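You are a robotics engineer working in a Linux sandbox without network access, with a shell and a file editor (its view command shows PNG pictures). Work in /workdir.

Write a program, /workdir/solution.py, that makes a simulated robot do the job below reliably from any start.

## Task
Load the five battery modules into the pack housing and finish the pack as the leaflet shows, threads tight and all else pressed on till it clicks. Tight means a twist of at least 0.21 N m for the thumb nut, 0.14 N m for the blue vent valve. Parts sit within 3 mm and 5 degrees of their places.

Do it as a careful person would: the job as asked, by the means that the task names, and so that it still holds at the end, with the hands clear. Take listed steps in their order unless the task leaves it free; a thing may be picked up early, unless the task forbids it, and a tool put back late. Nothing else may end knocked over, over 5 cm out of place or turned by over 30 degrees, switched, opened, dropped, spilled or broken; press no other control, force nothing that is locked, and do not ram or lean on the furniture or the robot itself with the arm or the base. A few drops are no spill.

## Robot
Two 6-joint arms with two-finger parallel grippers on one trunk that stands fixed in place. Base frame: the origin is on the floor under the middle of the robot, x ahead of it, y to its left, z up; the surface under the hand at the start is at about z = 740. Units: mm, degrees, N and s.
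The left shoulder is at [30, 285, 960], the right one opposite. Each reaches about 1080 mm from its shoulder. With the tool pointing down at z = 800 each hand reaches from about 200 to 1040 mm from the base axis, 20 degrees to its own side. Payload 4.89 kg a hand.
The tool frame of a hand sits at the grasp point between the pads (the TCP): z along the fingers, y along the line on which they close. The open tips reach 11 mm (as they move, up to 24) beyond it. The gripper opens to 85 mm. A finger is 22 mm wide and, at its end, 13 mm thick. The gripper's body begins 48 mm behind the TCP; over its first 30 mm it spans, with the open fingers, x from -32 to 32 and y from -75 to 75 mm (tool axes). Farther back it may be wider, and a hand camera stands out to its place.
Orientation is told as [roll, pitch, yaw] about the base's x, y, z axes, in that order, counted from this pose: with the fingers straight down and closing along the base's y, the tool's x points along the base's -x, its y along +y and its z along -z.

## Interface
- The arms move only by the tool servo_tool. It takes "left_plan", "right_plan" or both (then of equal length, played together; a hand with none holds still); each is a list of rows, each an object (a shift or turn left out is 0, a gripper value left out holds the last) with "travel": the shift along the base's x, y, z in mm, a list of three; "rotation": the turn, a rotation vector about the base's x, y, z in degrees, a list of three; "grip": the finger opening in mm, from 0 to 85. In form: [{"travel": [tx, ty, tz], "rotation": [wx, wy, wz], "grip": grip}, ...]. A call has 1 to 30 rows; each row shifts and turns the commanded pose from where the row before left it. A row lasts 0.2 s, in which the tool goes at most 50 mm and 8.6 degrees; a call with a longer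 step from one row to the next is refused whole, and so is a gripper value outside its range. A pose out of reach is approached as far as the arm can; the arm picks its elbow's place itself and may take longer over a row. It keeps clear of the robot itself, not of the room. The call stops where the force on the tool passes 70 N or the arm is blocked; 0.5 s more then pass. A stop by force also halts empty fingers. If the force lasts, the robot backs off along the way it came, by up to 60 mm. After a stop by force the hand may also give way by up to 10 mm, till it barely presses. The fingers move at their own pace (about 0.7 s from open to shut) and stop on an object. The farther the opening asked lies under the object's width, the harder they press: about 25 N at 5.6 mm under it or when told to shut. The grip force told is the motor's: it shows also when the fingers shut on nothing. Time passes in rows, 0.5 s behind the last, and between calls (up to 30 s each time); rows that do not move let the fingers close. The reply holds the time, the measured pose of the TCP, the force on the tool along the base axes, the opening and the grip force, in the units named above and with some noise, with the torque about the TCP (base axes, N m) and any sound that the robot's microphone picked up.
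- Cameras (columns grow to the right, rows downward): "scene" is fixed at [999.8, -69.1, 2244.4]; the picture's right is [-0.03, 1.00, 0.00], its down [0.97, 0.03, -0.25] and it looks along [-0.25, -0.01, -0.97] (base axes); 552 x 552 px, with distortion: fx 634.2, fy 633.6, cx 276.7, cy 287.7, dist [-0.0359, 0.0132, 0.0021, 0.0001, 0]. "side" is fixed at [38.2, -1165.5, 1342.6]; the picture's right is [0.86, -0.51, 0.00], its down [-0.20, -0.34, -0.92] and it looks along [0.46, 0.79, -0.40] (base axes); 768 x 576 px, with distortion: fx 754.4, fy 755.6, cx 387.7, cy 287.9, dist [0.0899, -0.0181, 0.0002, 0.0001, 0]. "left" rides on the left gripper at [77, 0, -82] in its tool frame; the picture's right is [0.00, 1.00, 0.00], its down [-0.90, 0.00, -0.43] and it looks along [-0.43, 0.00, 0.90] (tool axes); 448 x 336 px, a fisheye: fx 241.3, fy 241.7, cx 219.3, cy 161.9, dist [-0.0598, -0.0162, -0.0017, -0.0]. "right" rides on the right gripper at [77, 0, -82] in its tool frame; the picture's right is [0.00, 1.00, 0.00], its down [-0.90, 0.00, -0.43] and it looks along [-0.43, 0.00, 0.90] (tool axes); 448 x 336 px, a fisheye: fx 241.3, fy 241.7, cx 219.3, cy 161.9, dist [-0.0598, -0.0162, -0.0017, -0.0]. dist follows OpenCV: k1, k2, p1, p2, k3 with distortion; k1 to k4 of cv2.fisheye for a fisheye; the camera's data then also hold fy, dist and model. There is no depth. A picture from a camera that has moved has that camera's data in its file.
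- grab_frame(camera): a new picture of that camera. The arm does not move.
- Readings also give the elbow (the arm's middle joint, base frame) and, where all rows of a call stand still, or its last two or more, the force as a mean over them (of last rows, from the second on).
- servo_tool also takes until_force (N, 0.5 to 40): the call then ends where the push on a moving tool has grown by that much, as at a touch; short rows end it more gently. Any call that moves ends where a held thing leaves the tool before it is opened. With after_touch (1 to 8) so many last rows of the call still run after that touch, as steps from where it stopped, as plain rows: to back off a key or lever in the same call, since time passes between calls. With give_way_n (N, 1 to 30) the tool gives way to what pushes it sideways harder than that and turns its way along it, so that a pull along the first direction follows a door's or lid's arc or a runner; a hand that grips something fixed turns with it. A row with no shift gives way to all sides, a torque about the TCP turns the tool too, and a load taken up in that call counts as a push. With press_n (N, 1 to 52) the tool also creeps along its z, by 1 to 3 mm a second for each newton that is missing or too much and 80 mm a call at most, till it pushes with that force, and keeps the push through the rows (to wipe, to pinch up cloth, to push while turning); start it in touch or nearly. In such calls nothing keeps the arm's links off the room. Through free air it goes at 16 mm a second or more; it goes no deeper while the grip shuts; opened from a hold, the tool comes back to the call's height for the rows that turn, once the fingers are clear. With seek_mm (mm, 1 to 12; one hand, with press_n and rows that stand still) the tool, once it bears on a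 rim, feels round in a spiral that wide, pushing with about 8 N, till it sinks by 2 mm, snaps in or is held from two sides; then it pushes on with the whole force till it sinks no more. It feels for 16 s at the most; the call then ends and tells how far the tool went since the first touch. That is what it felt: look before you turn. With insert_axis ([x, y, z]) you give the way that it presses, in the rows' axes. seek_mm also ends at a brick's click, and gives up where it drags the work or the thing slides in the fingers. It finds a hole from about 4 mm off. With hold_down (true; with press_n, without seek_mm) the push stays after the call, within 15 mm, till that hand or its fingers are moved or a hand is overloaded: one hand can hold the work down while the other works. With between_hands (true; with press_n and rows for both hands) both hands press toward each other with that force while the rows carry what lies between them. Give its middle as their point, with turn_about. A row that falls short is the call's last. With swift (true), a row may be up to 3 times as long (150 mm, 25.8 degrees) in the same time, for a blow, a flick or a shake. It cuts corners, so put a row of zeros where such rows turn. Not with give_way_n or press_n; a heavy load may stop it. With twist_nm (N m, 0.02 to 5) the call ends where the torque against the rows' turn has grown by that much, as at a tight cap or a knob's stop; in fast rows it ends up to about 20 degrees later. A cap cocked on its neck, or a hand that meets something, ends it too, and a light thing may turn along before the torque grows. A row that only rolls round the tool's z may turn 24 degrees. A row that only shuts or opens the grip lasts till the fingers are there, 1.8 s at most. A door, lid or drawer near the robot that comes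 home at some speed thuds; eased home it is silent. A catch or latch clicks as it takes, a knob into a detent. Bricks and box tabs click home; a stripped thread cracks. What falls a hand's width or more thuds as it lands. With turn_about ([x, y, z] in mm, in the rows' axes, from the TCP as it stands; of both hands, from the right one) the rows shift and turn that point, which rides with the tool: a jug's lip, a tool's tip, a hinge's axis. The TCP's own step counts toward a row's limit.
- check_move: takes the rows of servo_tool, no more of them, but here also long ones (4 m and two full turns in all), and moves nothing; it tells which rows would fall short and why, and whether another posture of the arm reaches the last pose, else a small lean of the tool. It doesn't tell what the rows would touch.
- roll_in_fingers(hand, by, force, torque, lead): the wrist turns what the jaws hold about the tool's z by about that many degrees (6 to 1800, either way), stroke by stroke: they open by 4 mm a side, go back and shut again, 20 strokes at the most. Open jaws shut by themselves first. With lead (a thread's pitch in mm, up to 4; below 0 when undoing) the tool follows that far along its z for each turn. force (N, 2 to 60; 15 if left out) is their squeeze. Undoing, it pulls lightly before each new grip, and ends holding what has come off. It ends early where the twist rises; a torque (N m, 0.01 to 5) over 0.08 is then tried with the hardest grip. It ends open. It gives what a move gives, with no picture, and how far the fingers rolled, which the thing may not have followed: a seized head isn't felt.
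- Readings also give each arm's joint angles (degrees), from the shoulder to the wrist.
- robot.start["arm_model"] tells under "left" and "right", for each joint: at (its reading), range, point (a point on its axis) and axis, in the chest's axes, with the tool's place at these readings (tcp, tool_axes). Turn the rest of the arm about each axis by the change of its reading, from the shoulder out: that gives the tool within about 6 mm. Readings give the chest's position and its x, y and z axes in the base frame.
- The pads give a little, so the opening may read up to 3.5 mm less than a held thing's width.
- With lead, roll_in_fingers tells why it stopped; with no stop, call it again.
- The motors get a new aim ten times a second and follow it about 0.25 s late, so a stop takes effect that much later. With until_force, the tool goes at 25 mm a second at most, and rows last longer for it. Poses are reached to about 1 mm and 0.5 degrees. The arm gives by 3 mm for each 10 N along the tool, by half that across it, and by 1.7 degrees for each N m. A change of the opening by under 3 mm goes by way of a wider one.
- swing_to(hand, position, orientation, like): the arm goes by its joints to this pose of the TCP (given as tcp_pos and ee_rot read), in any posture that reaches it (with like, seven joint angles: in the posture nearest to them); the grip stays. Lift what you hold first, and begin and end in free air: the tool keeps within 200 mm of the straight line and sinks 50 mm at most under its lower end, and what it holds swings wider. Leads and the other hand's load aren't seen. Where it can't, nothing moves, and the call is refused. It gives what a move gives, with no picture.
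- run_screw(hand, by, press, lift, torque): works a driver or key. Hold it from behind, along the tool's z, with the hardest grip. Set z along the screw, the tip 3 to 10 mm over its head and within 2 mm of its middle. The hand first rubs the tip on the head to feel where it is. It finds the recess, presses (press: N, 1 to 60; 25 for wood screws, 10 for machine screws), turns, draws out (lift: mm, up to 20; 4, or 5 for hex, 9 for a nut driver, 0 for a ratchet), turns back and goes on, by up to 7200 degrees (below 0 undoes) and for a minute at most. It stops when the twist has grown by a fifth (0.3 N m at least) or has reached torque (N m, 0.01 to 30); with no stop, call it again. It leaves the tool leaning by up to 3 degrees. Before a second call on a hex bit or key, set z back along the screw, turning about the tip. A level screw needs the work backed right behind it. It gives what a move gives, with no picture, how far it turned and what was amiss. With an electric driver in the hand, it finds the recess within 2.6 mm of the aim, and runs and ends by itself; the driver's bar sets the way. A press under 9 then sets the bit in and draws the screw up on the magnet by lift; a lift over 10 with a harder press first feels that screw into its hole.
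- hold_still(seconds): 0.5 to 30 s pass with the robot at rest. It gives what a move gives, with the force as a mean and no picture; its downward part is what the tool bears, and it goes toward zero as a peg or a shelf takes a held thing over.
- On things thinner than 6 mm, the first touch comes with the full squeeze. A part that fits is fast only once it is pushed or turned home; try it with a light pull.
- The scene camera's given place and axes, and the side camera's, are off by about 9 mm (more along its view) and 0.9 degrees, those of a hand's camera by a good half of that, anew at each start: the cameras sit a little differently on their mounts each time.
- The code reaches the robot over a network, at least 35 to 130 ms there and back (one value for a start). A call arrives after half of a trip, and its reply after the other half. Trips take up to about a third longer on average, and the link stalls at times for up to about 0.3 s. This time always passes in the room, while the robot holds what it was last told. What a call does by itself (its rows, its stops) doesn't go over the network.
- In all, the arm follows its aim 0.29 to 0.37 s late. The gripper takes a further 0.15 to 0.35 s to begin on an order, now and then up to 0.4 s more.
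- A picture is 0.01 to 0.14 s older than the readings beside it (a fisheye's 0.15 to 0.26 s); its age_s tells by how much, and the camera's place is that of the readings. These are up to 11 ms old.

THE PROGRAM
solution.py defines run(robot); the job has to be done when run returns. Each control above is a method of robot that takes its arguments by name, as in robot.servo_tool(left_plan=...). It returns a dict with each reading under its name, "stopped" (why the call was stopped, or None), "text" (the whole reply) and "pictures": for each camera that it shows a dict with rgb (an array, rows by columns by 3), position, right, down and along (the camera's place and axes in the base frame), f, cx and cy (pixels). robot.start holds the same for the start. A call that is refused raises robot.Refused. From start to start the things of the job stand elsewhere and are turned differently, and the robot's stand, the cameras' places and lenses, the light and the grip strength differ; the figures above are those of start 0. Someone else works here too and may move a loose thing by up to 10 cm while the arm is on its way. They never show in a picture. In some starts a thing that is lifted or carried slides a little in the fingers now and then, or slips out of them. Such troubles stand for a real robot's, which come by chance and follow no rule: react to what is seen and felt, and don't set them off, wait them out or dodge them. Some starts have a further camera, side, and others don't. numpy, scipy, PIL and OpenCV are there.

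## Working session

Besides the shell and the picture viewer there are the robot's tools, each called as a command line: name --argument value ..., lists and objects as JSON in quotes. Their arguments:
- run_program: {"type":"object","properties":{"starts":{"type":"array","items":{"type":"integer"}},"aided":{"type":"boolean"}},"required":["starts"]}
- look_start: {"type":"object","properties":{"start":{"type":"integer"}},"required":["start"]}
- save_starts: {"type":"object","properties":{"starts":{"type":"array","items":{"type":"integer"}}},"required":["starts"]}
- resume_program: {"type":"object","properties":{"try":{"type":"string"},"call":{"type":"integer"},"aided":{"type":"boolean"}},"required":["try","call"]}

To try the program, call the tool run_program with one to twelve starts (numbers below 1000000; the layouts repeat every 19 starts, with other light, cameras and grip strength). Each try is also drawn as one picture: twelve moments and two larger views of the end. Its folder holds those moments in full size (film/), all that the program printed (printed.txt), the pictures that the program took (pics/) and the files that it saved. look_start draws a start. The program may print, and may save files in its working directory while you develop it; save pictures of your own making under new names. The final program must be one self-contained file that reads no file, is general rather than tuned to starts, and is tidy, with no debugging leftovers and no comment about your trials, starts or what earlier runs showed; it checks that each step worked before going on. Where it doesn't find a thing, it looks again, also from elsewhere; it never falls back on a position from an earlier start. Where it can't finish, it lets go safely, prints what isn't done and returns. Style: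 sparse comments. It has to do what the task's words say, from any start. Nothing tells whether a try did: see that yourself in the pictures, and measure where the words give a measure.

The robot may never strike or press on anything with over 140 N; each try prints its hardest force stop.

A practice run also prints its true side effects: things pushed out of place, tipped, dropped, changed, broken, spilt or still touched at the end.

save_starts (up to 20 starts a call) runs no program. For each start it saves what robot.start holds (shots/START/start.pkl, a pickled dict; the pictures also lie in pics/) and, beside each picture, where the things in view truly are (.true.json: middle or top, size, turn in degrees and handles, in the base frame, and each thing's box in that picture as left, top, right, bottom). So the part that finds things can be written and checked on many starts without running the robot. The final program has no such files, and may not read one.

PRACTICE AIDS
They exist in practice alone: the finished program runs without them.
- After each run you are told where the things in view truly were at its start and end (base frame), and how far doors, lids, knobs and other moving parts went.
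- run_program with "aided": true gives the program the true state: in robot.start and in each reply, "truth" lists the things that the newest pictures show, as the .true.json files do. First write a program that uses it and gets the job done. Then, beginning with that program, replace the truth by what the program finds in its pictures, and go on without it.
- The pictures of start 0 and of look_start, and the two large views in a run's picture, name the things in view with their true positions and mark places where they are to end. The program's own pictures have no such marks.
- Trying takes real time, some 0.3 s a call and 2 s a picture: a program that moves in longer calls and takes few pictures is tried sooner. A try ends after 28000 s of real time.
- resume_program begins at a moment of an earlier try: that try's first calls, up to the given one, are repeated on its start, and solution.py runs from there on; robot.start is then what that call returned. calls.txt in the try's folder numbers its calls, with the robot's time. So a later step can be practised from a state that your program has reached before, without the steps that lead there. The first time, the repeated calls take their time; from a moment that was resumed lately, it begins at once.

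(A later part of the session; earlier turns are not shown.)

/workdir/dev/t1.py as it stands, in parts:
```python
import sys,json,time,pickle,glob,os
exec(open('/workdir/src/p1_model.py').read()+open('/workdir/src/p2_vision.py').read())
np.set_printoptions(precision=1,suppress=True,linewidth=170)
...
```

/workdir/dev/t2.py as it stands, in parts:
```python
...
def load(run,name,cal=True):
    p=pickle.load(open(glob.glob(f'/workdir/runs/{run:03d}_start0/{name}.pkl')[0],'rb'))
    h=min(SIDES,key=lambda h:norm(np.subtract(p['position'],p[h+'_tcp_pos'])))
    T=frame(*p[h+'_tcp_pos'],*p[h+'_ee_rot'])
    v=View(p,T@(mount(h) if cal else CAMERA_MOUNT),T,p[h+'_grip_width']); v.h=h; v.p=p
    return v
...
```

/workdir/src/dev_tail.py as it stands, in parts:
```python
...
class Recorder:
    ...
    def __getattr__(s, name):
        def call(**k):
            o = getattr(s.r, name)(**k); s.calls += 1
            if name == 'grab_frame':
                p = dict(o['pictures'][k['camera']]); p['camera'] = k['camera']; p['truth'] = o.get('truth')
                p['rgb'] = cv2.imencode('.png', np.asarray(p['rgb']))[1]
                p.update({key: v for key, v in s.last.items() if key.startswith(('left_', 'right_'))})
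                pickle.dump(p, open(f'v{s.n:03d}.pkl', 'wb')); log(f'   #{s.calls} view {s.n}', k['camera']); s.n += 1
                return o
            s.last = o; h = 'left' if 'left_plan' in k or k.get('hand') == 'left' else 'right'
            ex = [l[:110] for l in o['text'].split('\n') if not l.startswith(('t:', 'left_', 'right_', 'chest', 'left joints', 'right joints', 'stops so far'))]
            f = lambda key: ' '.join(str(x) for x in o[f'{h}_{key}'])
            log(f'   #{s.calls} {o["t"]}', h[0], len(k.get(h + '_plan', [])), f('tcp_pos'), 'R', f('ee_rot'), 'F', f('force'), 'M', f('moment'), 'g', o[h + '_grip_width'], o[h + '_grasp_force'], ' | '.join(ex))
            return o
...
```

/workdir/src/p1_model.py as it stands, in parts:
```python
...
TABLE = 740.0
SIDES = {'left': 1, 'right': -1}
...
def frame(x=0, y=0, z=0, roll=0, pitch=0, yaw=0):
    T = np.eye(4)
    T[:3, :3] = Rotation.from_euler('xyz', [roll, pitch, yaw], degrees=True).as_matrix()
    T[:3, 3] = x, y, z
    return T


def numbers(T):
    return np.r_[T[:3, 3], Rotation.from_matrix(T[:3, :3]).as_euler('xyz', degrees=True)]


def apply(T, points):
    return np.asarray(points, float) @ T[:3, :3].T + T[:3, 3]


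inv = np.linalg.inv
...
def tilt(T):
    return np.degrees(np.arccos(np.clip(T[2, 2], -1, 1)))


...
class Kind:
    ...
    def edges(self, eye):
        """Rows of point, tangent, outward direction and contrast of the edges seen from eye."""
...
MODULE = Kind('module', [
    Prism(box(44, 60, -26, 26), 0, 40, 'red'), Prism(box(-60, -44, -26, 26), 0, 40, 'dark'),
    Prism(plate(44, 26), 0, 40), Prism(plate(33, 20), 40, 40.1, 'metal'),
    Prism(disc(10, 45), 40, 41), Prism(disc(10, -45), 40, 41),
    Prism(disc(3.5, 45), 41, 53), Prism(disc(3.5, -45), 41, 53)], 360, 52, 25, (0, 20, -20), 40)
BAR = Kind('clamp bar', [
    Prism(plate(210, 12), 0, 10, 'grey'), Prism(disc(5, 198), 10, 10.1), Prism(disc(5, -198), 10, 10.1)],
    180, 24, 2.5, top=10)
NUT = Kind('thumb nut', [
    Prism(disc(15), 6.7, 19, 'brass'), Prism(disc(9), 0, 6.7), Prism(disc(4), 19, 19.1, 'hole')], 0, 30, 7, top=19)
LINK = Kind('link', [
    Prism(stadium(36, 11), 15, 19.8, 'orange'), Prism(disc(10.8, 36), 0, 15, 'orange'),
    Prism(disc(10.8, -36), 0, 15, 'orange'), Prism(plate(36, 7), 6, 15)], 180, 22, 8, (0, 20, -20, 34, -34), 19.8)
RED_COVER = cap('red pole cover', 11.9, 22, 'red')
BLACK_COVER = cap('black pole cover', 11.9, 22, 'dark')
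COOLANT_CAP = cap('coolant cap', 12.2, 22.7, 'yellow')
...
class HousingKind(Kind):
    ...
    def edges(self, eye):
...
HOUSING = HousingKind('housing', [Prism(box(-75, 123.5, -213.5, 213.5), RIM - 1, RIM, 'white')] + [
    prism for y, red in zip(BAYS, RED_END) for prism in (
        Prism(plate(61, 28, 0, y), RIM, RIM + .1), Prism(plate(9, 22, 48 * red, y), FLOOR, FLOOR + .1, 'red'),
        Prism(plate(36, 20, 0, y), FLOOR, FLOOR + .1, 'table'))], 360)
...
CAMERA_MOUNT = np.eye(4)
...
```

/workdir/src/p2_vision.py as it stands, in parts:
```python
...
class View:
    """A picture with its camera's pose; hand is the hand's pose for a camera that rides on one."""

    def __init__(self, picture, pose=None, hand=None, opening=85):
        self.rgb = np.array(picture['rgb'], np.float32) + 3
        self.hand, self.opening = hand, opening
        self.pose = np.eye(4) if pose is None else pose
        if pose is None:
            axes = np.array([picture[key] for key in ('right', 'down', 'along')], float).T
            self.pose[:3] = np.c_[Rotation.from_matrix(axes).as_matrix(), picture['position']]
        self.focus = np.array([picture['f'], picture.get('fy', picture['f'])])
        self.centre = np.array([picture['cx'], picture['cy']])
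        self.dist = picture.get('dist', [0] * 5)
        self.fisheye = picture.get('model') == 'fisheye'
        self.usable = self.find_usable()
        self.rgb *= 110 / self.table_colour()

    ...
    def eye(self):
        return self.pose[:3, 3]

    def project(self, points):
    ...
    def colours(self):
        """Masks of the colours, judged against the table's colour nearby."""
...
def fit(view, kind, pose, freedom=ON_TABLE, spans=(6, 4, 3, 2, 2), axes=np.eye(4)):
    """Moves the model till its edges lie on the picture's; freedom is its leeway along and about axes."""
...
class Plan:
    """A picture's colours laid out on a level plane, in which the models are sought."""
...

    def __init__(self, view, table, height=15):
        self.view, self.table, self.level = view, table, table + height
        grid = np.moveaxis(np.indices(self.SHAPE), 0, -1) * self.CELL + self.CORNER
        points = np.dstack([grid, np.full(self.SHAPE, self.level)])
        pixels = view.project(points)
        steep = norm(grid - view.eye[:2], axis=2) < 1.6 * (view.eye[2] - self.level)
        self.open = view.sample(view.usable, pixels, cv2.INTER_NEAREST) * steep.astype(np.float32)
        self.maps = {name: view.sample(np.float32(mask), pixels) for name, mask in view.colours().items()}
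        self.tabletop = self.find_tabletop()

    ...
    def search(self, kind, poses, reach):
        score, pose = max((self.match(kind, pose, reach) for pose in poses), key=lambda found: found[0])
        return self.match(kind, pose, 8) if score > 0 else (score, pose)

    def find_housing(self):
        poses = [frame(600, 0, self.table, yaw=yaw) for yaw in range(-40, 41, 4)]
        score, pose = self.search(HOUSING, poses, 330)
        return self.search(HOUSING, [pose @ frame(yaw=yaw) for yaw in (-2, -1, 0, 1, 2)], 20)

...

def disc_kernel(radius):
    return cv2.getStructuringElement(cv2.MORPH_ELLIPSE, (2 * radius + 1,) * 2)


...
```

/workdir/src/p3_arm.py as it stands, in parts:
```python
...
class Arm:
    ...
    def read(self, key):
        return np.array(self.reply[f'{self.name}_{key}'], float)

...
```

run_program --starts '[1,2,3,5,6,7,8,9,10,11,12,17]' --aided true

```text
start 1: the program ran to its end; ended at 94 s after 66 calls; force stops 0; side effects: none; picture: runs/014_start1/film.png
truly, at the start (base frame, mm): small battery module middle [526.0, 408.0, 766.0], turned -8.0 degrees; small battery module middle [724.0, 404.0, 766.0], turned 8.0 degrees; small battery module middle [629.0, 379.0, 766.0], turned -3.0 degrees; small battery module middle [482.0, -289.0, 766.0], turned -20.0 degrees; small battery module middle [597.0, -278.0, 766.0], turned 8.0 degrees; black clamp bar middle [714.0, 80.0, 757.0], turned -88.0 degrees; thumb nut middle [776.0, 199.0, 749.0], turned 65.0 degrees; thumb nut middle [773.0, 144.0, 749.0], turned -174.0 degrees; orange busbar link middle [712.0, -202.0, 750.0], turned -175.0 degrees; orange busbar link middle [722.0, -290.0, 750.0], turned -114.0 degrees; orange busbar link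 middle [898.0, -252.0, 750.0], turned -3.0 degrees; orange busbar link middle [866.0, -170.0, 750.0], turned -10.0 degrees; red pole cover middle [777.0, 87.0, 751.0], turned -148.0 degrees; black pole cover middle [787.0, -36.0, 751.0], turned -112.0 degrees; yellow coolant cap middle [892.0, 346.0, 751.0], turned -78.0 degrees; yellow coolant cap middle [825.0, 400.0, 751.0], turned 177.0 degrees
truly, at the end (base frame, mm): small battery module middle [526.0, 408.0, 766.0], turned -8.0 degrees; small battery module middle [724.0, 404.0, 766.0], turned 8.0 degrees; small battery module middle [629.0, 379.0, 766.0], turned -3.0 degrees; small battery module middle [482.0, -289.0, 766.0], turned -20.0 degrees; small battery module middle [597.0, -278.0, 766.0], turned 8.0 degrees; black clamp bar middle [714.0, 80.0, 757.0], turned -88.0 degrees; thumb nut middle [776.0, 199.0, 749.0], turned 65.0 degrees; thumb nut middle [773.0, 144.0, 749.0], turned -174.0 degrees; orange busbar link middle [712.0, -202.0, 750.0], turned -175.0 degrees; orange busbar link middle [722.0, -290.0, 750.0], turned -114.0 degrees; orange busbar link middle [898.0, -252.0, 750.0], turned -3.0 degrees; orange busbar link middle [866.0, -170.0, 750.0], turned -10.0 degrees; red pole cover middle [777.0, 87.0, 751.0], turned -148.0 degrees; black pole cover middle [787.0, -36.0, 751.0], turned -112.0 degrees; yellow coolant cap middle [892.0, 346.0, 751.0], turned -78.0 degrees; yellow coolant cap middle [825.0, 400.0, 751.0], turned 177.0 degrees
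0.6 [549.3  64.8 740.    0.    0.    0. ]
real 84 cpu 6

start 2: the program ran to its end; ended at 94 s after 66 calls; force stops 0; side effects: none; picture: runs/014_start2/film.png
truly, at the start (base frame, mm): small battery module middle [479.0, 313.0, 766.0], turned -17.0 degrees; small battery module middle [614.0, 317.0, 766.0], turned -150.0 degrees; small battery module middle [723.0, 376.0, 766.0], turned -9.0 degrees; small battery module middle [503.0, -344.0, 766.0], turned -176.0 degrees; small battery module middle [598.0, -364.0, 766.0], turned 4.0 degrees; black clamp bar middle [710.0, -30.0, 757.0], turned -90.0 degrees; thumb nut middle [825.0, 37.0, 749.0], turned -119.0 degrees; thumb nut middle [900.0, 185.0, 749.0], turned 77.0 degrees; orange busbar link middle [722.0, -307.0, 750.0], turned -161.0 degrees; orange busbar link middle [444.0, -425.0, 750.0], turned -87.0 degrees; orange busbar link middle [723.0, -448.0, 750.0], turned 106.0 degrees; orange busbar link middle [783.0, -194.0, 750.0], turned 114.0 degrees; red pole cover middle [828.0, -101.0, 751.0], turned -35.0 degrees; black pole cover middle [766.0, 38.0, 751.0], turned 27.0 degrees; yellow coolant cap middle [848.0, 142.0, 751.0], turned -20.0 degrees; yellow coolant cap middle [836.0, 231.0, 751.0], turned 103.0 degrees
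truly, at the end (base frame, mm): small battery module middle [479.0, 313.0, 766.0], turned -17.0 degrees; small battery module middle [614.0, 317.0, 766.0], turned -150.0 degrees; small battery module middle [723.0, 376.0, 766.0], turned -9.0 degrees; small battery module middle [503.0, -344.0, 766.0], turned -176.0 degrees; small battery module middle [598.0, -364.0, 766.0], turned 4.0 degrees; black clamp bar middle [710.0, -30.0, 757.0], turned -90.0 degrees; thumb nut middle [825.0, 37.0, 749.0], turned -119.0 degrees; thumb nut middle [900.0, 185.0, 749.0], turned 77.0 degrees; orange busbar link middle [722.0, -307.0, 750.0], turned -161.0 degrees; orange busbar link middle [444.0, -425.0, 750.0], turned -87.0 degrees; orange busbar link middle [723.0, -448.0, 750.0], turned 106.0 degrees; orange busbar link middle [783.0, -194.0, 750.0], turned 114.0 degrees; red pole cover middle [828.0, -101.0, 751.0], turned -35.0 degrees; black pole cover middle [766.0, 38.0, 751.0], turned 27.0 degrees; yellow coolant cap middle [848.0, 142.0, 751.0], turned -20.0 degrees; yellow coolant cap middle [836.0, 231.0, 751.0], turned 103.0 degrees
0.58 [537.2 -22.3 740.    0.    0.    0. ]
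real 78 cpu 6

start 3: the program ran to its end; ended at 89 s after 66 calls; force stops 0; side effects: none; picture: runs/014_start3/film.png
truly, at the start (base frame, mm): small battery module middle [511.0, 564.0, 766.0], turned -4.0 degrees; small battery module middle [642.0, 438.0, 766.0], turned -13.0 degrees; small battery module middle [808.0, 428.0, 766.0], turned 85.0 degrees; small battery module middle [499.0, -188.0, 766.0], turned -172.0 degrees; small battery module middle [587.0, -331.0, 766.0], turned -180.0 degrees; black clamp bar middle [760.0, 120.0, 757.0], turned -90.0 degrees; thumb nut middle [826.0, 138.0, 749.0], turned 39.0 degrees; thumb nut middle [873.0, -48.0, 749.0], turned 79.0 degrees; orange busbar link middle [785.0, -400.0, 750.0], turned -17.0 degrees; orange busbar link middle [626.0, -161.0, 750.0], turned 125.0 degrees; orange busbar link middle [870.0, -202.0, 750.0], turned -176.0 degrees; orange busbar link middle [812.0, 16.0, 750.0], turned -90.0 degrees; red pole cover middle [851.0, 368.0, 751.0], turned 178.0 degrees; black pole cover middle [841.0, -118.0, 751.0], turned 118.0 degrees; yellow coolant cap middle [882.0, 155.0, 751.0], turned 112.0 degrees; yellow coolant cap middle [701.0, 578.0, 751.0], turned -176.0 degrees
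truly, at the end (base frame, mm): small battery module middle [511.0, 564.0, 766.0], turned -4.0 degrees; small battery module middle [642.0, 438.0, 766.0], turned -13.0 degrees; small battery module middle [808.0, 428.0, 766.0], turned 85.0 degrees; small battery module middle [499.0, -188.0, 766.0], turned -172.0 degrees; small battery module middle [587.0, -331.0, 766.0], turned -180.0 degrees; black clamp bar middle [760.0, 120.0, 757.0], turned -90.0 degrees; thumb nut middle [826.0, 138.0, 749.0], turned 39.0 degrees; thumb nut middle [873.0, -48.0, 749.0], turned 79.0 degrees; orange busbar link middle [785.0, -400.0, 750.0], turned -17.0 degrees; orange busbar link middle [626.0, -161.0, 750.0], turned 125.0 degrees; orange busbar link middle [870.0, -202.0, 750.0], turned -176.0 degrees; orange busbar link middle [812.0, 16.0, 750.0], turned -90.0 degrees; red pole cover middle [851.0, 368.0, 751.0], turned 178.0 degrees; black pole cover middle [841.0, -118.0, 751.0], turned 118.0 degrees; yellow coolant cap middle [882.0, 155.0, 751.0], turned 112.0 degrees; yellow coolant cap middle [701.0, 578.0, 751.0], turned -176.0 degrees
0.64 [567.7  99.  740.    0.    0.    0. ]
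real 80 cpu 6

start 5: the program ran to its end; ended at 95 s after 66 calls; force stops 0; side effects: none; picture: runs/014_start5/film.png
truly, at the start (base frame, mm): small battery module middle [524.0, 403.0, 766.0], turned -4.0 degrees; small battery module middle [628.0, 391.0, 766.0], turned -4.0 degrees; small battery module middle [718.0, 394.0, 766.0], turned -162.0 degrees; small battery module middle [543.0, -273.0, 766.0], turned 6.0 degrees; small battery module middle [620.0, -267.0, 766.0], turned 1.0 degrees; black clamp bar middle [765.0, 54.0, 757.0], turned -91.0 degrees; thumb nut middle [818.0, 323.0, 749.0], turned -150.0 degrees; thumb nut middle [828.0, 252.0, 749.0], turned 39.0 degrees; orange busbar link middle [853.0, -371.0, 750.0], turned -17.0 degrees; orange busbar link middle [759.0, -385.0, 750.0], turned -114.0 degrees; orange busbar link middle [820.0, -268.0, 750.0], turned -63.0 degrees; orange busbar link middle [844.0, 11.0, 750.0], turned -65.0 degrees; red pole cover middle [823.0, 124.0, 751.0], turned -91.0 degrees; black pole cover middle [745.0, -260.0, 751.0], turned 124.0 degrees; yellow coolant cap middle [487.0, 247.0, 751.0], turned 11.0 degrees; yellow coolant cap middle [767.0, 494.0, 751.0], turned -163.0 degrees
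truly, at the end (base frame, mm): small battery module middle [524.0, 403.0, 766.0], turned -4.0 degrees; small battery module middle [628.0, 391.0, 766.0], turned -4.0 degrees; small battery module middle [718.0, 394.0, 766.0], turned -162.0 degrees; small battery module middle [543.0, -273.0, 766.0], turned 6.0 degrees; small battery module middle [620.0, -267.0, 766.0], turned 1.0 degrees; black clamp bar middle [765.0, 54.0, 757.0], turned -91.0 degrees; thumb nut middle [818.0, 323.0, 749.0], turned -150.0 degrees; thumb nut middle [828.0, 252.0, 749.0], turned 39.0 degrees; orange busbar link middle [853.0, -371.0, 750.0], turned -17.0 degrees; orange busbar link middle [759.0, -385.0, 750.0], turned -114.0 degrees; orange busbar link middle [820.0, -268.0, 750.0], turned -63.0 degrees; orange busbar link middle [844.0, 11.0, 750.0], turned -65.0 degrees; red pole cover middle [823.0, 124.0, 751.0], turned -91.0 degrees; black pole cover middle [745.0, -260.0, 751.0], turned 124.0 degrees; yellow coolant cap middle [487.0, 247.0, 751.0], turned 11.0 degrees; yellow coolant cap middle [767.0, 494.0, 751.0], turned -163.0 degrees
0.61 [595.9  75.  740.    0.    0.   -1. ]
real 79 cpu 6

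start 6: the program ran to its end; ended at 89 s after 66 calls; force stops 0; side effects: none; picture: runs/014_start6/film.png
truly, at the start (base frame, mm): small battery module middle [436.0, 275.0, 766.0], turned 88.0 degrees; small battery module middle [461.0, 416.0, 766.0], turned 160.0 degrees; small battery module middle [600.0, 359.0, 766.0], turned 178.0 degrees; small battery module middle [512.0, -386.0, 766.0], turned 86.0 degrees; small battery module middle [535.0, -298.0, 766.0], turned 79.0 degrees; black clamp bar middle [670.0, 12.0, 757.0], turned -91.0 degrees; thumb nut middle [699.0, 299.0, 749.0], turned 40.0 degrees; thumb nut middle [751.0, -14.0, 749.0], turned -57.0 degrees; orange busbar link middle [815.0, -399.0, 750.0], turned 51.0 degrees; orange busbar link middle [692.0, -445.0, 750.0], turned 43.0 degrees; orange busbar link middle [827.0, -281.0, 750.0], turned 42.0 degrees; orange busbar link middle [744.0, -192.0, 750.0], turned -88.0 degrees; red pole cover middle [741.0, 74.0, 751.0], turned 168.0 degrees; black pole cover middle [763.0, -95.0, 751.0], turned 9.0 degrees; yellow coolant cap middle [768.0, 348.0, 751.0], turned -63.0 degrees; yellow coolant cap middle [725.0, 143.0, 751.0], turned -19.0 degrees
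truly, at the end (base frame, mm): small battery module middle [436.0, 275.0, 766.0], turned 88.0 degrees; small battery module middle [461.0, 416.0, 766.0], turned 160.0 degrees; small battery module middle [600.0, 359.0, 766.0], turned 178.0 degrees; small battery module middle [512.0, -386.0, 766.0], turned 86.0 degrees; small battery module middle [535.0, -298.0, 766.0], turned 79.0 degrees; black clamp bar middle [670.0, 12.0, 757.0], turned -91.0 degrees; thumb nut middle [699.0, 299.0, 749.0], turned 40.0 degrees; thumb nut middle [751.0, -14.0, 749.0], turned -57.0 degrees; orange busbar link middle [815.0, -399.0, 750.0], turned 51.0 degrees; orange busbar link middle [692.0, -445.0, 750.0], turned 43.0 degrees; orange busbar link middle [827.0, -281.0, 750.0], turned 42.0 degrees; orange busbar link middle [744.0, -192.0, 750.0], turned -88.0 degrees; red pole cover middle [741.0, 74.0, 751.0], turned 168.0 degrees; black pole cover middle [763.0, -95.0, 751.0], turned 9.0 degrees; yellow coolant cap middle [768.0, 348.0, 751.0], turned -63.0 degrees; yellow coolant cap middle [725.0, 143.0, 751.0], turned -19.0 degrees
0.57 [476.8   4.  740.    0.    0.    1. ]
real 78 cpu 6

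start 7: the program ran to its end; ended at 89 s after 66 calls; force stops 0; side effects: none; picture: runs/014_start7/film.png
truly, at the start (base frame, mm): small battery module middle [517.0, 350.0, 766.0], turned -13.0 degrees; small battery module middle [623.0, 328.0, 766.0], turned 7.0 degrees; small battery module middle [812.0, 505.0, 766.0], turned 23.0 degrees; small battery module middle [699.0, -398.0, 766.0], turned 87.0 degrees; small battery module middle [878.0, -286.0, 766.0], turned -83.0 degrees; black clamp bar middle [770.0, -18.0, 757.0], turned -95.0 degrees; thumb nut middle [810.0, 292.0, 749.0], turned 172.0 degrees; thumb nut middle [860.0, 120.0, 749.0], turned -129.0 degrees; orange busbar link middle [608.0, -295.0, 750.0], turned 135.0 degrees; orange busbar link middle [820.0, -450.0, 750.0], turned -84.0 degrees; orange busbar link middle [569.0, -403.0, 750.0], turned -87.0 degrees; orange busbar link middle [885.0, -35.0, 750.0], turned -106.0 degrees; red pole cover middle [750.0, 301.0, 751.0], turned 150.0 degrees; black pole cover middle [696.0, 279.0, 751.0], turned 19.0 degrees; yellow coolant cap middle [877.0, 353.0, 751.0], turned -98.0 degrees; yellow coolant cap middle [861.0, 264.0, 751.0], turned 146.0 degrees
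truly, at the end (base frame, mm): small battery module middle [517.0, 350.0, 766.0], turned -13.0 degrees; small battery module middle [623.0, 328.0, 766.0], turned 7.0 degrees; small battery module middle [812.0, 505.0, 766.0], turned 23.0 degrees; small battery module middle [699.0, -398.0, 766.0], turned 87.0 degrees; small battery module middle [878.0, -286.0, 766.0], turned -83.0 degrees; black clamp bar middle [770.0, -18.0, 757.0], turned -95.0 degrees; thumb nut middle [810.0, 292.0, 749.0], turned 172.0 degrees; thumb nut middle [860.0, 120.0, 749.0], turned -129.0 degrees; orange busbar link middle [608.0, -295.0, 750.0], turned 135.0 degrees; orange busbar link middle [820.0, -450.0, 750.0], turned -84.0 degrees; orange busbar link middle [569.0, -403.0, 750.0], turned -87.0 degrees; orange busbar link middle [885.0, -35.0, 750.0], turned -106.0 degrees; red pole cover middle [750.0, 301.0, 751.0], turned 150.0 degrees; black pole cover middle [696.0, 279.0, 751.0], turned 19.0 degrees; yellow coolant cap middle [877.0, 353.0, 751.0], turned -98.0 degrees; yellow coolant cap middle [861.0, 264.0, 751.0], turned 146.0 degrees
0.51 [598.   36.4 740.    0.    0.   -1. ]
real 77 cpu 6

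start 8: the program ran to its end; ended at 89 s after 63 calls; force stops 0; side effects: none; picture: runs/014_start8/film.png
truly, at the start (base frame, mm): small battery module middle [645.0, 407.0, 766.0], turned -175.0 degrees; small battery module middle [634.0, 231.0, 766.0], turned 29.0 degrees; small battery module middle [745.0, 215.0, 766.0], turned -176.0 degrees; small battery module middle [583.0, -434.0, 766.0], turned -2.0 degrees; small battery module middle [698.0, -399.0, 766.0], turned -65.0 degrees; black clamp bar middle [808.0, -77.0, 757.0], turned -92.0 degrees; thumb nut middle [862.0, 99.0, 749.0], turned -147.0 degrees; thumb nut middle [1032.0, -264.0, 749.0], turned 112.0 degrees; orange busbar link middle [950.0, -301.0, 750.0], turned -134.0 degrees; orange busbar link middle [846.0, -472.0, 750.0], turned 154.0 degrees; orange busbar link middle [978.0, -519.0, 750.0], turned 75.0 degrees; orange busbar link middle [699.0, -617.0, 750.0], turned 166.0 degrees; red pole cover middle [887.0, 219.0, 751.0], turned -11.0 degrees; black pole cover middle [819.0, -381.0, 751.0], turned 96.0 degrees; yellow coolant cap middle [882.0, 157.0, 751.0], turned 165.0 degrees; yellow coolant cap middle [869.0, 326.0, 751.0], turned 124.0 degrees
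truly, at the end (base frame, mm): small battery module middle [645.0, 407.0, 766.0], turned -175.0 degrees; small battery module middle [634.0, 231.0, 766.0], turned 29.0 degrees; small battery module middle [745.0, 215.0, 766.0], turned -176.0 degrees; small battery module middle [583.0, -434.0, 766.0], turned -2.0 degrees; small battery module middle [698.0, -399.0, 766.0], turned -65.0 degrees; black clamp bar middle [808.0, -77.0, 757.0], turned -92.0 degrees; thumb nut middle [862.0, 99.0, 749.0], turned -147.0 degrees; thumb nut middle [1032.0, -264.0, 749.0], turned 112.0 degrees; orange busbar link middle [950.0, -301.0, 750.0], turned -134.0 degrees; orange busbar link middle [846.0, -472.0, 750.0], turned 154.0 degrees; orange busbar link middle [978.0, -519.0, 750.0], turned 75.0 degrees; orange busbar link middle [699.0, -617.0, 750.0], turned 166.0 degrees; red pole cover middle [887.0, 219.0, 751.0], turned -11.0 degrees; black pole cover middle [819.0, -381.0, 751.0], turned 96.0 degrees; yellow coolant cap middle [882.0, 157.0, 751.0], turned 165.0 degrees; yellow coolant cap middle [869.0, 326.0, 751.0], turned 124.0 degrees
0.56 [666.7 -84.8 740.    0.    0.    1. ]
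no left 0 [837. -25.  23.]
real 72 cpu 6

start 9: the program ran to its end; ended at 87 s after 66 calls; force stops 0; side effects: none; picture: runs/014_start9/film.png
truly, at the start (base frame, mm): small battery module middle [485.0, 263.0, 766.0], turned -152.0 degrees; small battery module middle [576.0, 299.0, 766.0], turned 0.0 degrees; small battery module middle [659.0, 330.0, 766.0], turned -165.0 degrees; small battery module middle [474.0, -371.0, 766.0], turned 1.0 degrees; small battery module middle [548.0, -366.0, 766.0], turned -1.0 degrees; black clamp bar middle [712.0, -20.0, 757.0], turned -89.0 degrees; thumb nut middle [752.0, 269.0, 749.0], turned 167.0 degrees; thumb nut middle [779.0, -38.0, 749.0], turned 155.0 degrees; orange busbar link middle [433.0, -203.0, 750.0], turned 101.0 degrees; orange busbar link middle [603.0, -492.0, 750.0], turned 21.0 degrees; orange busbar link middle [796.0, -306.0, 750.0], turned 86.0 degrees; orange busbar link middle [632.0, -338.0, 750.0], turned -51.0 degrees; red pole cover middle [678.0, 449.0, 751.0], turned 68.0 degrees; black pole cover middle [783.0, -182.0, 751.0], turned 168.0 degrees; yellow coolant cap middle [801.0, 201.0, 751.0], turned -50.0 degrees; yellow coolant cap middle [775.0, 19.0, 751.0], turned 61.0 degrees
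truly, at the end (base frame, mm): small battery module middle [485.0, 263.0, 766.0], turned -152.0 degrees; small battery module middle [576.0, 299.0, 766.0], turned 0.0 degrees; small battery module middle [659.0, 330.0, 766.0], turned -165.0 degrees; small battery module middle [474.0, -371.0, 766.0], turned 1.0 degrees; small battery module middle [548.0, -366.0, 766.0], turned -1.0 degrees; black clamp bar middle [712.0, -20.0, 757.0], turned -89.0 degrees; thumb nut middle [752.0, 269.0, 749.0], turned 167.0 degrees; thumb nut middle [779.0, -38.0, 749.0], turned 155.0 degrees; orange busbar link middle [433.0, -203.0, 750.0], turned 101.0 degrees; orange busbar link middle [603.0, -492.0, 750.0], turned 21.0 degrees; orange busbar link middle [796.0, -306.0, 750.0], turned 86.0 degrees; orange busbar link middle [632.0, -338.0, 750.0], turned -51.0 degrees; red pole cover middle [678.0, 449.0, 751.0], turned 68.0 degrees; black pole cover middle [783.0, -182.0, 751.0], turned 168.0 degrees; yellow coolant cap middle [801.0, 201.0, 751.0], turned -50.0 degrees; yellow coolant cap middle [775.0, 19.0, 751.0], turned 61.0 degrees
0.57 [537.2 -44.6 740.    0.    0.    0. ]
real 73 cpu 6

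start 10: the program ran to its end; ended at 93 s after 66 calls; force stops 0; side effects: none; picture: runs/014_start10/film.png
truly, at the start (base frame, mm): small battery module middle [428.0, 329.0, 766.0], turned -29.0 degrees; small battery module middle [522.0, 322.0, 766.0], turned 1.0 degrees; small battery module middle [633.0, 352.0, 766.0], turned 180.0 degrees; small battery module middle [451.0, -413.0, 766.0], turned -120.0 degrees; small battery module middle [779.0, -417.0, 766.0], turned -32.0 degrees; black clamp bar middle [666.0, -49.0, 757.0], turned -88.0 degrees; thumb nut middle [741.0, 216.0, 749.0], turned 41.0 degrees; thumb nut middle [783.0, -288.0, 749.0], turned -155.0 degrees; orange busbar link middle [544.0, -425.0, 750.0], turned 91.0 degrees; orange busbar link middle [639.0, -343.0, 750.0], turned -4.0 degrees; orange busbar link middle [724.0, -547.0, 750.0], turned 9.0 degrees; orange busbar link middle [719.0, -230.0, 750.0], turned -95.0 degrees; red pole cover middle [726.0, -140.0, 751.0], turned -91.0 degrees; black pole cover middle [765.0, -69.0, 751.0], turned -8.0 degrees; yellow coolant cap middle [840.0, 263.0, 751.0], turned -122.0 degrees; yellow coolant cap middle [456.0, 216.0, 751.0], turned -140.0 degrees
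truly, at the end (base frame, mm): small battery module middle [428.0, 329.0, 766.0], turned -29.0 degrees; small battery module middle [522.0, 322.0, 766.0], turned 1.0 degrees; small battery module middle [633.0, 352.0, 766.0], turned 180.0 degrees; small battery module middle [451.0, -413.0, 766.0], turned -120.0 degrees; small battery module middle [779.0, -417.0, 766.0], turned -32.0 degrees; black clamp bar middle [666.0, -49.0, 757.0], turned -88.0 degrees; thumb nut middle [741.0, 216.0, 749.0], turned 41.0 degrees; thumb nut middle [783.0, -288.0, 749.0], turned -155.0 degrees; orange busbar link middle [544.0, -425.0, 750.0], turned 91.0 degrees; orange busbar link middle [639.0, -343.0, 750.0], turned -4.0 degrees; orange busbar link middle [724.0, -547.0, 750.0], turned 9.0 degrees; orange busbar link middle [719.0, -230.0, 750.0], turned -95.0 degrees; red pole cover middle [726.0, -140.0, 751.0], turned -91.0 degrees; black pole cover middle [765.0, -69.0, 751.0], turned -8.0 degrees; yellow coolant cap middle [840.0, 263.0, 751.0], turned -122.0 degrees; yellow coolant cap middle [456.0, 216.0, 751.0], turned -140.0 degrees
0.62 [478.8 -28.3 740.    0.    0.    0. ]
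real 80 cpu 6

start 11: the program ran to its end; ended at 97 s after 66 calls; force stops 0; side effects: none; picture: runs/014_start11/film.png
truly, at the start (base frame, mm): small battery module middle [433.0, 366.0, 766.0], turned 177.0 degrees; small battery module middle [519.0, 410.0, 766.0], turned 173.0 degrees; small battery module middle [600.0, 394.0, 766.0], turned -3.0 degrees; small battery module middle [553.0, -352.0, 766.0], turned -9.0 degrees; small battery module middle [664.0, -317.0, 766.0], turned -91.0 degrees; black clamp bar middle [660.0, 20.0, 757.0], turned -90.0 degrees; thumb nut middle [717.0, 69.0, 749.0], turned -89.0 degrees; thumb nut middle [781.0, -103.0, 749.0], turned -61.0 degrees; orange busbar link middle [451.0, -317.0, 750.0], turned 44.0 degrees; orange busbar link middle [756.0, -486.0, 750.0], turned -160.0 degrees; orange busbar link middle [694.0, -399.0, 750.0], turned 155.0 degrees; orange busbar link middle [772.0, -286.0, 750.0], turned 93.0 degrees; red pole cover middle [713.0, 193.0, 751.0], turned 115.0 degrees; black pole cover middle [739.0, -47.0, 751.0], turned -133.0 degrees; yellow coolant cap middle [771.0, 16.0, 751.0], turned -172.0 degrees; yellow coolant cap middle [773.0, 281.0, 751.0], turned -137.0 degrees
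truly, at the end (base frame, mm): small battery module middle [433.0, 366.0, 766.0], turned 177.0 degrees; small battery module middle [519.0, 410.0, 766.0], turned 173.0 degrees; small battery module middle [600.0, 394.0, 766.0], turned -3.0 degrees; small battery module middle [553.0, -352.0, 766.0], turned -9.0 degrees; small battery module middle [664.0, -317.0, 766.0], turned -91.0 degrees; black clamp bar middle [660.0, 20.0, 757.0], turned -90.0 degrees; thumb nut middle [717.0, 69.0, 749.0], turned -89.0 degrees; thumb nut middle [781.0, -103.0, 749.0], turned -61.0 degrees; orange busbar link middle [451.0, -317.0, 750.0], turned 44.0 degrees; orange busbar link middle [756.0, -486.0, 750.0], turned -160.0 degrees; orange busbar link middle [694.0, -399.0, 750.0], turned 155.0 degrees; orange busbar link middle [772.0, -286.0, 750.0], turned 93.0 degrees; red pole cover middle [713.0, 193.0, 751.0], turned 115.0 degrees; black pole cover middle [739.0, -47.0, 751.0], turned -133.0 degrees; yellow coolant cap middle [771.0, 16.0, 751.0], turned -172.0 degrees; yellow coolant cap middle [773.0, 281.0, 751.0], turned -137.0 degrees
0.62 [488.6  20.2 740.    0.    0.    0. ]
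real 81 cpu 6

start 12: the program ran to its end; ended at 90 s after 63 calls; force stops 0; side effects: none; picture: runs/014_start12/film.png
truly, at the start (base frame, mm): small battery module middle [577.0, 407.0, 766.0], turned 2.0 degrees; small battery module middle [671.0, 440.0, 766.0], turned -13.0 degrees; small battery module middle [764.0, 415.0, 766.0], turned 3.0 degrees; small battery module middle [564.0, -269.0, 766.0], turned 5.0 degrees; small battery module middle [714.0, -307.0, 766.0], turned 14.0 degrees; black clamp bar middle [810.0, 70.0, 757.0], turned -90.0 degrees; thumb nut middle [866.0, 98.0, 749.0], turned -100.0 degrees; thumb nut middle [882.0, -26.0, 749.0], turned -44.0 degrees; orange busbar link middle [660.0, -191.0, 750.0], turned -24.0 degrees; orange busbar link middle [817.0, -235.0, 750.0], turned -127.0 degrees; orange busbar link middle [1022.0, -191.0, 750.0], turned -53.0 degrees; orange busbar link middle [870.0, -116.0, 750.0], turned -89.0 degrees; red pole cover middle [869.0, 47.0, 751.0], turned -90.0 degrees; black pole cover middle [870.0, 177.0, 751.0], turned -64.0 degrees; yellow coolant cap middle [873.0, 306.0, 751.0], turned 178.0 degrees; yellow coolant cap middle [949.0, 392.0, 751.0], turned -21.0 degrees
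truly, at the end (base frame, mm): small battery module middle [577.0, 407.0, 766.0], turned 2.0 degrees; small battery module middle [671.0, 440.0, 766.0], turned -13.0 degrees; small battery module middle [764.0, 415.0, 766.0], turned 3.0 degrees; small battery module middle [564.0, -269.0, 766.0], turned 5.0 degrees; small battery module middle [714.0, -307.0, 766.0], turned 14.0 degrees; black clamp bar middle [810.0, 70.0, 757.0], turned -90.0 degrees; thumb nut middle [866.0, 98.0, 749.0], turned -100.0 degrees; thumb nut middle [882.0, -26.0, 749.0], turned -44.0 degrees; orange busbar link middle [660.0, -191.0, 750.0], turned -24.0 degrees; orange busbar link middle [817.0, -235.0, 750.0], turned -127.0 degrees; orange busbar link middle [1022.0, -191.0, 750.0], turned -53.0 degrees; orange busbar link middle [870.0, -116.0, 750.0], turned -89.0 degrees; red pole cover middle [869.0, 47.0, 751.0], turned -90.0 degrees; black pole cover middle [870.0, 177.0, 751.0], turned -64.0 degrees; yellow coolant cap middle [873.0, 306.0, 751.0], turned 178.0 degrees; yellow coolant cap middle [949.0, 392.0, 751.0], turned -21.0 degrees
0.55 [656.8  60.8 740.    0.    0.    0. ]
no right 0 [817.  24. -22.]
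real 74 cpu 6

start 17: the program ran to its end; ended at 86 s after 63 calls; force stops 0; side effects: none; picture: runs/014_start17/film.png
truly, at the start (base frame, mm): small battery module middle [518.0, 428.0, 766.0], turned -11.0 degrees; small battery module middle [621.0, 537.0, 766.0], turned 168.0 degrees; small battery module middle [724.0, 398.0, 766.0], turned -81.0 degrees; small battery module middle [523.0, -197.0, 766.0], turned -17.0 degrees; small battery module middle [614.0, -190.0, 766.0], turned 3.0 degrees; black clamp bar middle [760.0, 120.0, 757.0], turned -90.0 degrees; thumb nut middle [965.0, 371.0, 749.0], turned -64.0 degrees; thumb nut middle [839.0, 201.0, 749.0], turned -139.0 degrees; orange busbar link middle [691.0, -186.0, 750.0], turned -89.0 degrees; orange busbar link middle [615.0, -354.0, 750.0], turned 5.0 degrees; orange busbar link middle [822.0, -191.0, 750.0], turned -23.0 degrees; orange busbar link middle [835.0, -88.0, 750.0], turned -77.0 degrees; red pole cover middle [890.0, 368.0, 751.0], turned -65.0 degrees; black pole cover middle [862.0, 48.0, 751.0], turned -19.0 degrees; yellow coolant cap middle [820.0, 142.0, 751.0], turned -131.0 degrees; yellow coolant cap middle [813.0, 272.0, 751.0], turned -75.0 degrees
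truly, at the end (base frame, mm): small battery module middle [518.0, 428.0, 766.0], turned -11.0 degrees; small battery module middle [621.0, 537.0, 766.0], turned 168.0 degrees; small battery module middle [724.0, 398.0, 766.0], turned -81.0 degrees; small battery module middle [523.0, -197.0, 766.0], turned -17.0 degrees; small battery module middle [614.0, -190.0, 766.0], turned 3.0 degrees; black clamp bar middle [760.0, 120.0, 757.0], turned -90.0 degrees; thumb nut middle [965.0, 371.0, 749.0], turned -64.0 degrees; thumb nut middle [839.0, 201.0, 749.0], turned -139.0 degrees; orange busbar link middle [691.0, -186.0, 750.0], turned -89.0 degrees; orange busbar link middle [615.0, -354.0, 750.0], turned 5.0 degrees; orange busbar link middle [822.0, -191.0, 750.0], turned -23.0 degrees; orange busbar link middle [835.0, -88.0, 750.0], turned -77.0 degrees; red pole cover middle [890.0, 368.0, 751.0], turned -65.0 degrees; black pole cover middle [862.0, 48.0, 751.0], turned -19.0 degrees; yellow coolant cap middle [820.0, 142.0, 751.0], turned -131.0 degrees; yellow coolant cap middle [813.0, 272.0, 751.0], turned -75.0 degrees
0.56 [616.2 129.7 740.    0.    0.    0. ]
no right 0 [822.  29. -27.]
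real 70 cpu 6
```

```bash
cd /workdir; python - <<'EOF'
s=open('src/p2_vision.py').read()
s=s.replace('''    def __init__(self, picture, pose=None, hand=None, opening=85):
        self.rgb = np.array(picture['rgb'], np.float32) + 3
        self.hand, self.opening = hand, opening
        self.pose = np.eye(4) if pose is None else pose
        if pose is None:
            axes = np.array([picture[key] for key in ('right', 'down', 'along')], float).T
            self.pose[:3] = np.c_[Rotation.from_matrix(axes).as_matrix(), picture['position']]
''','''    def __init__(self, camera, picture, correction, hand=None, opening=85):
        self.camera, self.hand, self.opening = camera, hand, opening
        self.rgb = np.array(picture['rgb'], np.float32) + 3
        if hand is None:
            axes = np.array([picture[key] for key in ('right', 'down', 'along')], float).T
            self.nominal = np.r_[np.c_[Rotation.from_matrix(axes).as_matrix(), picture['position']], [[0, 0, 0, 1]]]
        else:
            self.nominal = hand @ CAMERA_MOUNT
        self.pose = self.nominal @ correction
''')
s=s.replace('''def disc_kernel(radius):''','''def calibrate(views, housing):
    """The housing's pose and the corrections of the cameras' mounts that fit all views best."""
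    cameras = sorted({view.camera for view in views})
    start = numbers(housing)
    leeway = np.r_[50, 50, 1.5, 5, np.ravel([[10] * 3 + [.9] * 3 if camera == 'scene' else [6] * 3 + [.6] * 3
                                             for camera in cameras])]

    def unpack(x):
        corrections = {camera: frame(*x[4 + 6 * k:10 + 6 * k]) for k, camera in enumerate(cameras)}
        for view in views:
            view.pose = view.nominal @ corrections[view.camera]
        return frame(*start[:3] + x[:3], yaw=start[5] + x[3]), corrections

    def misfit(x):
        pose, _ = unpack(x)
        errors = np.concatenate([((view.project(apply(pose, found.points)) - found.pixels) * found.normals).sum(1)
                                 for view, found in zip(views, fits) if found.quality > .3])
        return np.r_[errors / (1 + (errors / .6) ** 2) ** .25, x / leeway]

    guesses = [Plan(view).search(HOUSING, [housing @ frame(yaw=yaw) for yaw in (-2, 0, 2)], 50)[1] for view in views]
    fits = [fit(view, HOUSING, guess, (8, 8, 8, 1, 1, 2)) for view, guess in zip(views, guesses)]
    x = np.zeros(len(leeway))
    for spans in ((4, 2), (2,), (2,)):
        x = least_squares(misfit, x, x_scale=leeway, max_nfev=25).x
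        housing, corrections = unpack(x)
        fits = [fit(view, HOUSING, housing, (.1, .1, .1, 0, 0, .02), spans) for view in views]
    return housing, corrections, [found.quality for found in fits]


def disc_kernel(radius):''')
s=s.replace("def __init__(self, view, table, height=15):\n        self.view, self.table, self.level = view, table, table + height","def __init__(self, view, table=TABLE):\n        self.view, self.table, self.level = view, table, table + 15")
open('src/p2_vision.py','w').write(s)
EOF
cat > dev/rec.py <<'EOF'
import sys,json,time,pickle,glob,os
exec(''.join(open(f).read() for f in sorted(glob.glob('/workdir/src/p[0-9]*.py'))))
np.set_printoptions(precision=2,suppress=True,linewidth=190,legacy='1.25')
NAMES={'small battery module':MODULE,'black clamp bar':BAR,'thumb nut':NUT,'orange busbar link':LINK,'red pole cover':RED_COVER,'black pole cover':BLACK_COVER,'yellow coolant cap':COOLANT_CAP}
PAL={'table':(120,90,60),'red':(0,0,255),'orange':(0,140,255),'yellow':(0,255,255),'green':(0,180,0),'blue':(255,0,0),'dark':(0,0,0),'white':(255,255,255)}
def labelimg(v):
    m=v.colours(); im=np.zeros(v.rgb.shape,np.uint8)
    for k,c in PAL.items(): im[m[k]]=c
    im[v.usable==0]=(90,0,90); return im
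def show(v): return np.clip(v.rgb[...,::-1]*[1.15,1,.85],0,255).astype(np.uint8)
def overlay(v,parts,s=1,im=None):
    im=cv2.resize(show(v) if im is None else im,None,fx=s,fy=s,interpolation=cv2.INTER_CUBIC)
    for k,T in parts:
        e=k.edges(apply(inv(T),v.eye))
        if not len(e): continue
        for u in v.project(apply(T,e[:,:3])): cv2.circle(im,tuple((((u+.5)*s-.5)*16).astype(int)),8,(0,255,0),-1,16,4)
    return im
def tile(ims,n):
    ims=list(ims)
    while len(ims)%n: ims.append(np.zeros_like(ims[0]))
    return np.vstack([np.hstack(ims[i:i+n]) for i in range(0,len(ims),n)])
def save(ims,n,name='a'): cv2.imwrite(f'/workdir/pics/{name}.png',tile(ims,n))
def folder(run,start): return f'/workdir/runs/{run:03d}_start{start}'
def load(d,n,cor=None):
    p=pickle.load(open(f'{d}/v{n:03d}.pkl','rb')); p['rgb']=cv2.imdecode(p['rgb'],1); c=p['camera']
    C=(cor or {}).get(c,np.eye(4))
    v=View(c,p,C,frame(*p[c+'_tcp_pos'],*p[c+'_ee_rot']),p[c+'_grip_width']) if c in SIDES else View(c,p,C)
    v.p=p; return v
def loadall(d,cor=None): return [load(d,n,cor) for n in range(len(glob.glob(d+'/v*.pkl')))]
EOF
cat > dev/t4.py <<'EOF'
from rec import *
for st in map(int,sys.argv[1:]):
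    d=folder(14,st); V=loadall(d); _,H=Plan(V[0]).find_housing(); t=time.time()
    cal=[v for v in V if v.hand is None or abs(v.hand[2,3]-865)>1.5 or tilt(v.hand)>2]
    H,cor,q=calibrate(cal,H); print(st,numbers(H)[[0,1,2,5]],'q',np.array(q),round(time.time()-t))
    pickle.dump((H,cor),open(d+'/cal.pkl','wb'))
    for c in SIDES:
        H1,c1,_=calibrate([v for v in cal if v.camera==c],H); print('     ',c,numbers(inv(H)@H1)[[0,1,2,5]],numbers(cor[c]),numbers(inv(cor[c])@c1[c]))
EOF
cd dev; (python t4.py 1 2 3 5 6 7 > /tmp/a.txt 2>&1 & python t4.py 8 9 10 11 12 17 > /tmp/b.txt 2>&1; wait); cat /tmp/a.txt /tmp/b.txt | tr -s ' '; python -c "
from rec import *
print(load(folder(14,1),1).p['truth'][0])"
```

```text
1 [535.06 70.24 740.6 -0.08] q [0.92 0.74 0.74 0.71 0.74 0.77 0.69 0.81 0.26 0.5 0.77 0.73 0.75 0.74 0.78 0.75 0.77] 18
 left [ 0.06 0.65 -0.11 0.03] [ 2.71 -2.57 -2.92 0.23 -0.17 -0.14] [-0.35 -0. 0.12 -0.01 0.1 -0.02]
 right [ 0.03 -0.64 -0.05 -0.1 ] [-0.2 0.39 5.43 -0.09 -0.32 -0.06] [ 0.26 0.11 -0.15 0. -0.09 0.1 ]
2 [534.94 -29.64 740.32 -0.07] q [0.94 0.71 0.84 0.76 0.77 0.86 0.79 0.9 0.26 0.46 0.76 0.87 0.79 0.73 0.83 0.81 0.9 0.63] 14
 left [0.09 0.26 0.16 0.11] [-0.76 -2.01 1.62 0.01 0.37 0.31] [-0.05 0.03 -0.08 -0.02 0.04 -0.09]
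 right [ 0.09 -0.2 0.1 -0.17] [-1.87 2.97 6.93 -0.42 -0.04 -0.19] [ 0.1 0.23 -0.17 0.02 -0.06 0.14]
3 [584.99 119.83 740.14 -0.05] q [0.92 0.75 0.7 0.69 0.68 0.72 0.71 0.81 0.86 0.68 0.65 0.69 0.68 0.7 0.73 0.82 0. ] 16
 left [ 0.02 0.67 -0.18 0.06] [-7.3 -6.27 -7.64 1.04 0.37 -0.45] [-0.39 0.21 0.07 0.06 0.09 -0.04]
 right [ 0.12 -0.88 0.21 -0.11] [-0.19 -3.43 6.3 0.02 0.19 -0.46] [ 0.61 0.52 -0.46 0.08 -0.13 0.09]
5 [584.93 70.72 740.1 0.01] q [0.92 0.68 0.8 0.73 0.8 0.72 0.77 0.88 0.38 0.74 0.79 0.74 0.72 0.8 0.7 0.77] 17
 left [-0.06 0.2 0.01 0. ] [ 0.15 1.59 -2.16 -0.16 -0.44 0.18] [-0.08 -0.13 -0.05 -0.02 0.02 0.01]
 right [ 0.17 -0.4 0.37 -0.21] [ 2.22 -2.3 13.9 -0. 0.14 -0.28] [-0.53 0.64 -0.04 0.1 0.07 0.22]
6 [484.96 19.78 740.56 0.01] q [0.92 0.66 0.69 0.65 0.76 0.64 0.65 0.79 0.12 0.13 0.67 0.72 0.7 0.62 0.75 0.75 0.85 0. ] 17
 left [-0.02 1.16 -0.03 -0.05] [-4.07 0.89 -6.56 0.05 -0.38 -0. ] [-0.62 0.11 -0. 0.03 0.14 0.06]
 right [ 0.01 -0.53 -0.09 -0.01] [-6.2 7.06 2.14 0.01 -0.13 0.45] [ 0.52 0.07 -0.04 0.02 -0.1 -0.01]
7 [585.02 20.39 740.27 -0.18] q [0.92 0.55 0.52 0.48 0.36 0.43 0.45 0.39 0.79 0.84 0.8 0.78 0.81 0.85 0.9 ] 12
 left [-0.11 0.6 0.13 0.1 ] [-2.56 -0.94 10.02 0.06 0.91 0.78] [ 4.13 -1.44 4.44 0.07 -1.16 -0.58]
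 right [ 0.01 -0.14 -0.02 0.02] [-1.08 1.66 4.05 0.1 0.24 -0.02] [ 0.06 0.19 -0.06 0.04 -0.01 -0.02]
8 [634.99 -79.72 740.5 -0.09] q [0.92 0.66 0.7 0.7 0.72 0.81 0.85 0.54 0.79 0.83 0.84 0.71 0.89 0.87 0.9 ] 17
 left [-0.02 0.76 0.61 0.07] [ 5.22 -0.03 6.39 0.47 -0.14 0.05] [-0.73 0.32 -0.56 0.01 0.17 -0.05]
 right [ 0.06 0.05 -0.2 -0.05] [ 7.47 3.66 11.64 0.65 -0.09 -0.46] [ 0.1 -0.07 0.26 -0.01 -0.03 0.03]
9 [535. -29.91 740.11 -0.02] q [0.92 0.8 0.8 0.82 0.91 0.86 0.72 0.9 0.82 0.9 0.8 0.73 0.9 0.76 0.93] 16
 left [0.13 0.25 0.19 0.31] [-0.04 -5.05 -2.12 0.13 0.21 -0.12] [-0.01 0.53 -0.2 0.06 0.07 -0.28]
 right [ 0.09 -0.19 0.13 -0.12] [ 0.67 -2.07 1.47 -0.43 0.29 0.11] [ 0.09 0.34 -0.16 0.05 -0.03 0.1 ]
10 [484.98 -29.46 740.19 0.03] q [0.9 0.7 0.82 0.73 0.84 0.85 0.78 0.9 0.66 0.67 0.69 0.64 0.71 0.73 0.77] 12
 left [0.07 0.08 0.09 0.11] [ 1.17 -1.28 -6.74 -0.05 0.12 0.16] [-0. 0.19 -0.1 0.02 0.02 -0.1 ]
 right [ 0.42 0.01 -1.03 -0.93] [ 2.22 -7.88 -2.23 -0.14 -0.02 0.13] [-0.07 0.28 0.87 -0.05 -0.17 0.9 ]
11 [484.98 20.35 740.01 -0.03] q [0.91 0.72 0.79 0.74 0.83 0.74 0.72 0.84 0.87 0.83 0.76 0.73 0.83 0.71 0.8 ] 12
 left [-0.01 0.49 -0.03 0. ] [ 0.81 0.81 -5.76 0.13 0.01 -0.24] [-0.19 -0.04 -0.03 -0.01 0.06 0.01]
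 right [ 0.05 -0.59 0.24 -0.05] [ 3.34 1.15 -3.09 -0.22 0.21 0.15] [ 0.29 0.53 -0.37 0.09 -0.08 0.04]
12 [635.03 70.08 740.4 -0.04] q [0.91 0.71 0.69 0.69 0.73 0.7 0.65 0.74 0.4 0.73 0.72 0.71 0.69 0.69 0.76] 15
 left [ 0.07 0.86 -0.04 0.08] [ 0.77 0.75 4.55 -0.23 0.12 -0.54] [-0.59 0.05 -0.02 -0.01 0.16 -0.05]
 right [ 0.01 -0.66 0.53 -0.06] [-1.91 5.82 6.11 0.19 -0.4 0.57] [ 0.35 0.4 -0.55 0.03 -0.1 0.05]
17 [585.04 120.51 739.95 0.02] q [0.92 0.71 0.83 0.77 0.81 0.84 0.84 0.9 0.44 0.69 0.72 0.75 0.74 0.71 0.85] 15
 left [-0.02 0.29 -0.05 -0.01] [ 3.88 4.29 -5.44 0.12 -0.4 -0.12] [-0.27 -0.27 0.05 -0.05 0.05 0.02]
 right [-0.01 -1.08 -0.11 0.03] [-5.61 -2.77 -6.47 -0.3 0.22 -0.15] [ 0.46 -0.24 0.12 -0.04 -0.09 -0.04]
{'name': 'small battery module', 'centre': [526.0, 408.0, 766.0], 'size': [52.0, 120.0, 53.0], 'yaw': -8.0, 'tilt': 0, 'foot_top_z': [740.0, 793.0]}
```

```bash
cd /workdir/dev; python - <<'EOF'
from rec import *
ims=[]
for st,ns in ((7,(1,2,5)),(6,(1,2,5))):
    d=folder(14,st); H,cor=pickle.load(open(d+'/cal.pkl','rb'))
    for n in ns:
        v=load(d,n,cor); f=fit(v,HOUSING,H,(.1,.1,.1,0,0,.02),(2,)); s=1.4
        im=cv2.resize(show(v),None,fx=s,fy=s,interpolation=cv2.INTER_CUBIC)
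        e=HOUSING.edges(apply(inv(H),v.eye))
        for u in v.project(apply(H,e[:,:3])): cv2.circle(im,tuple((((u+.5)*s-.5)*16).astype(int)),10,(255,0,255),-1,16,4)
        for u in f.pixels: cv2.circle(im,tuple((((u+.5)*s-.5)*16).astype(int)),12,(0,255,0),-1,16,4)
        ims.append(im[:400])
save(ims,3)
EOF
```

```text
(no output)
```

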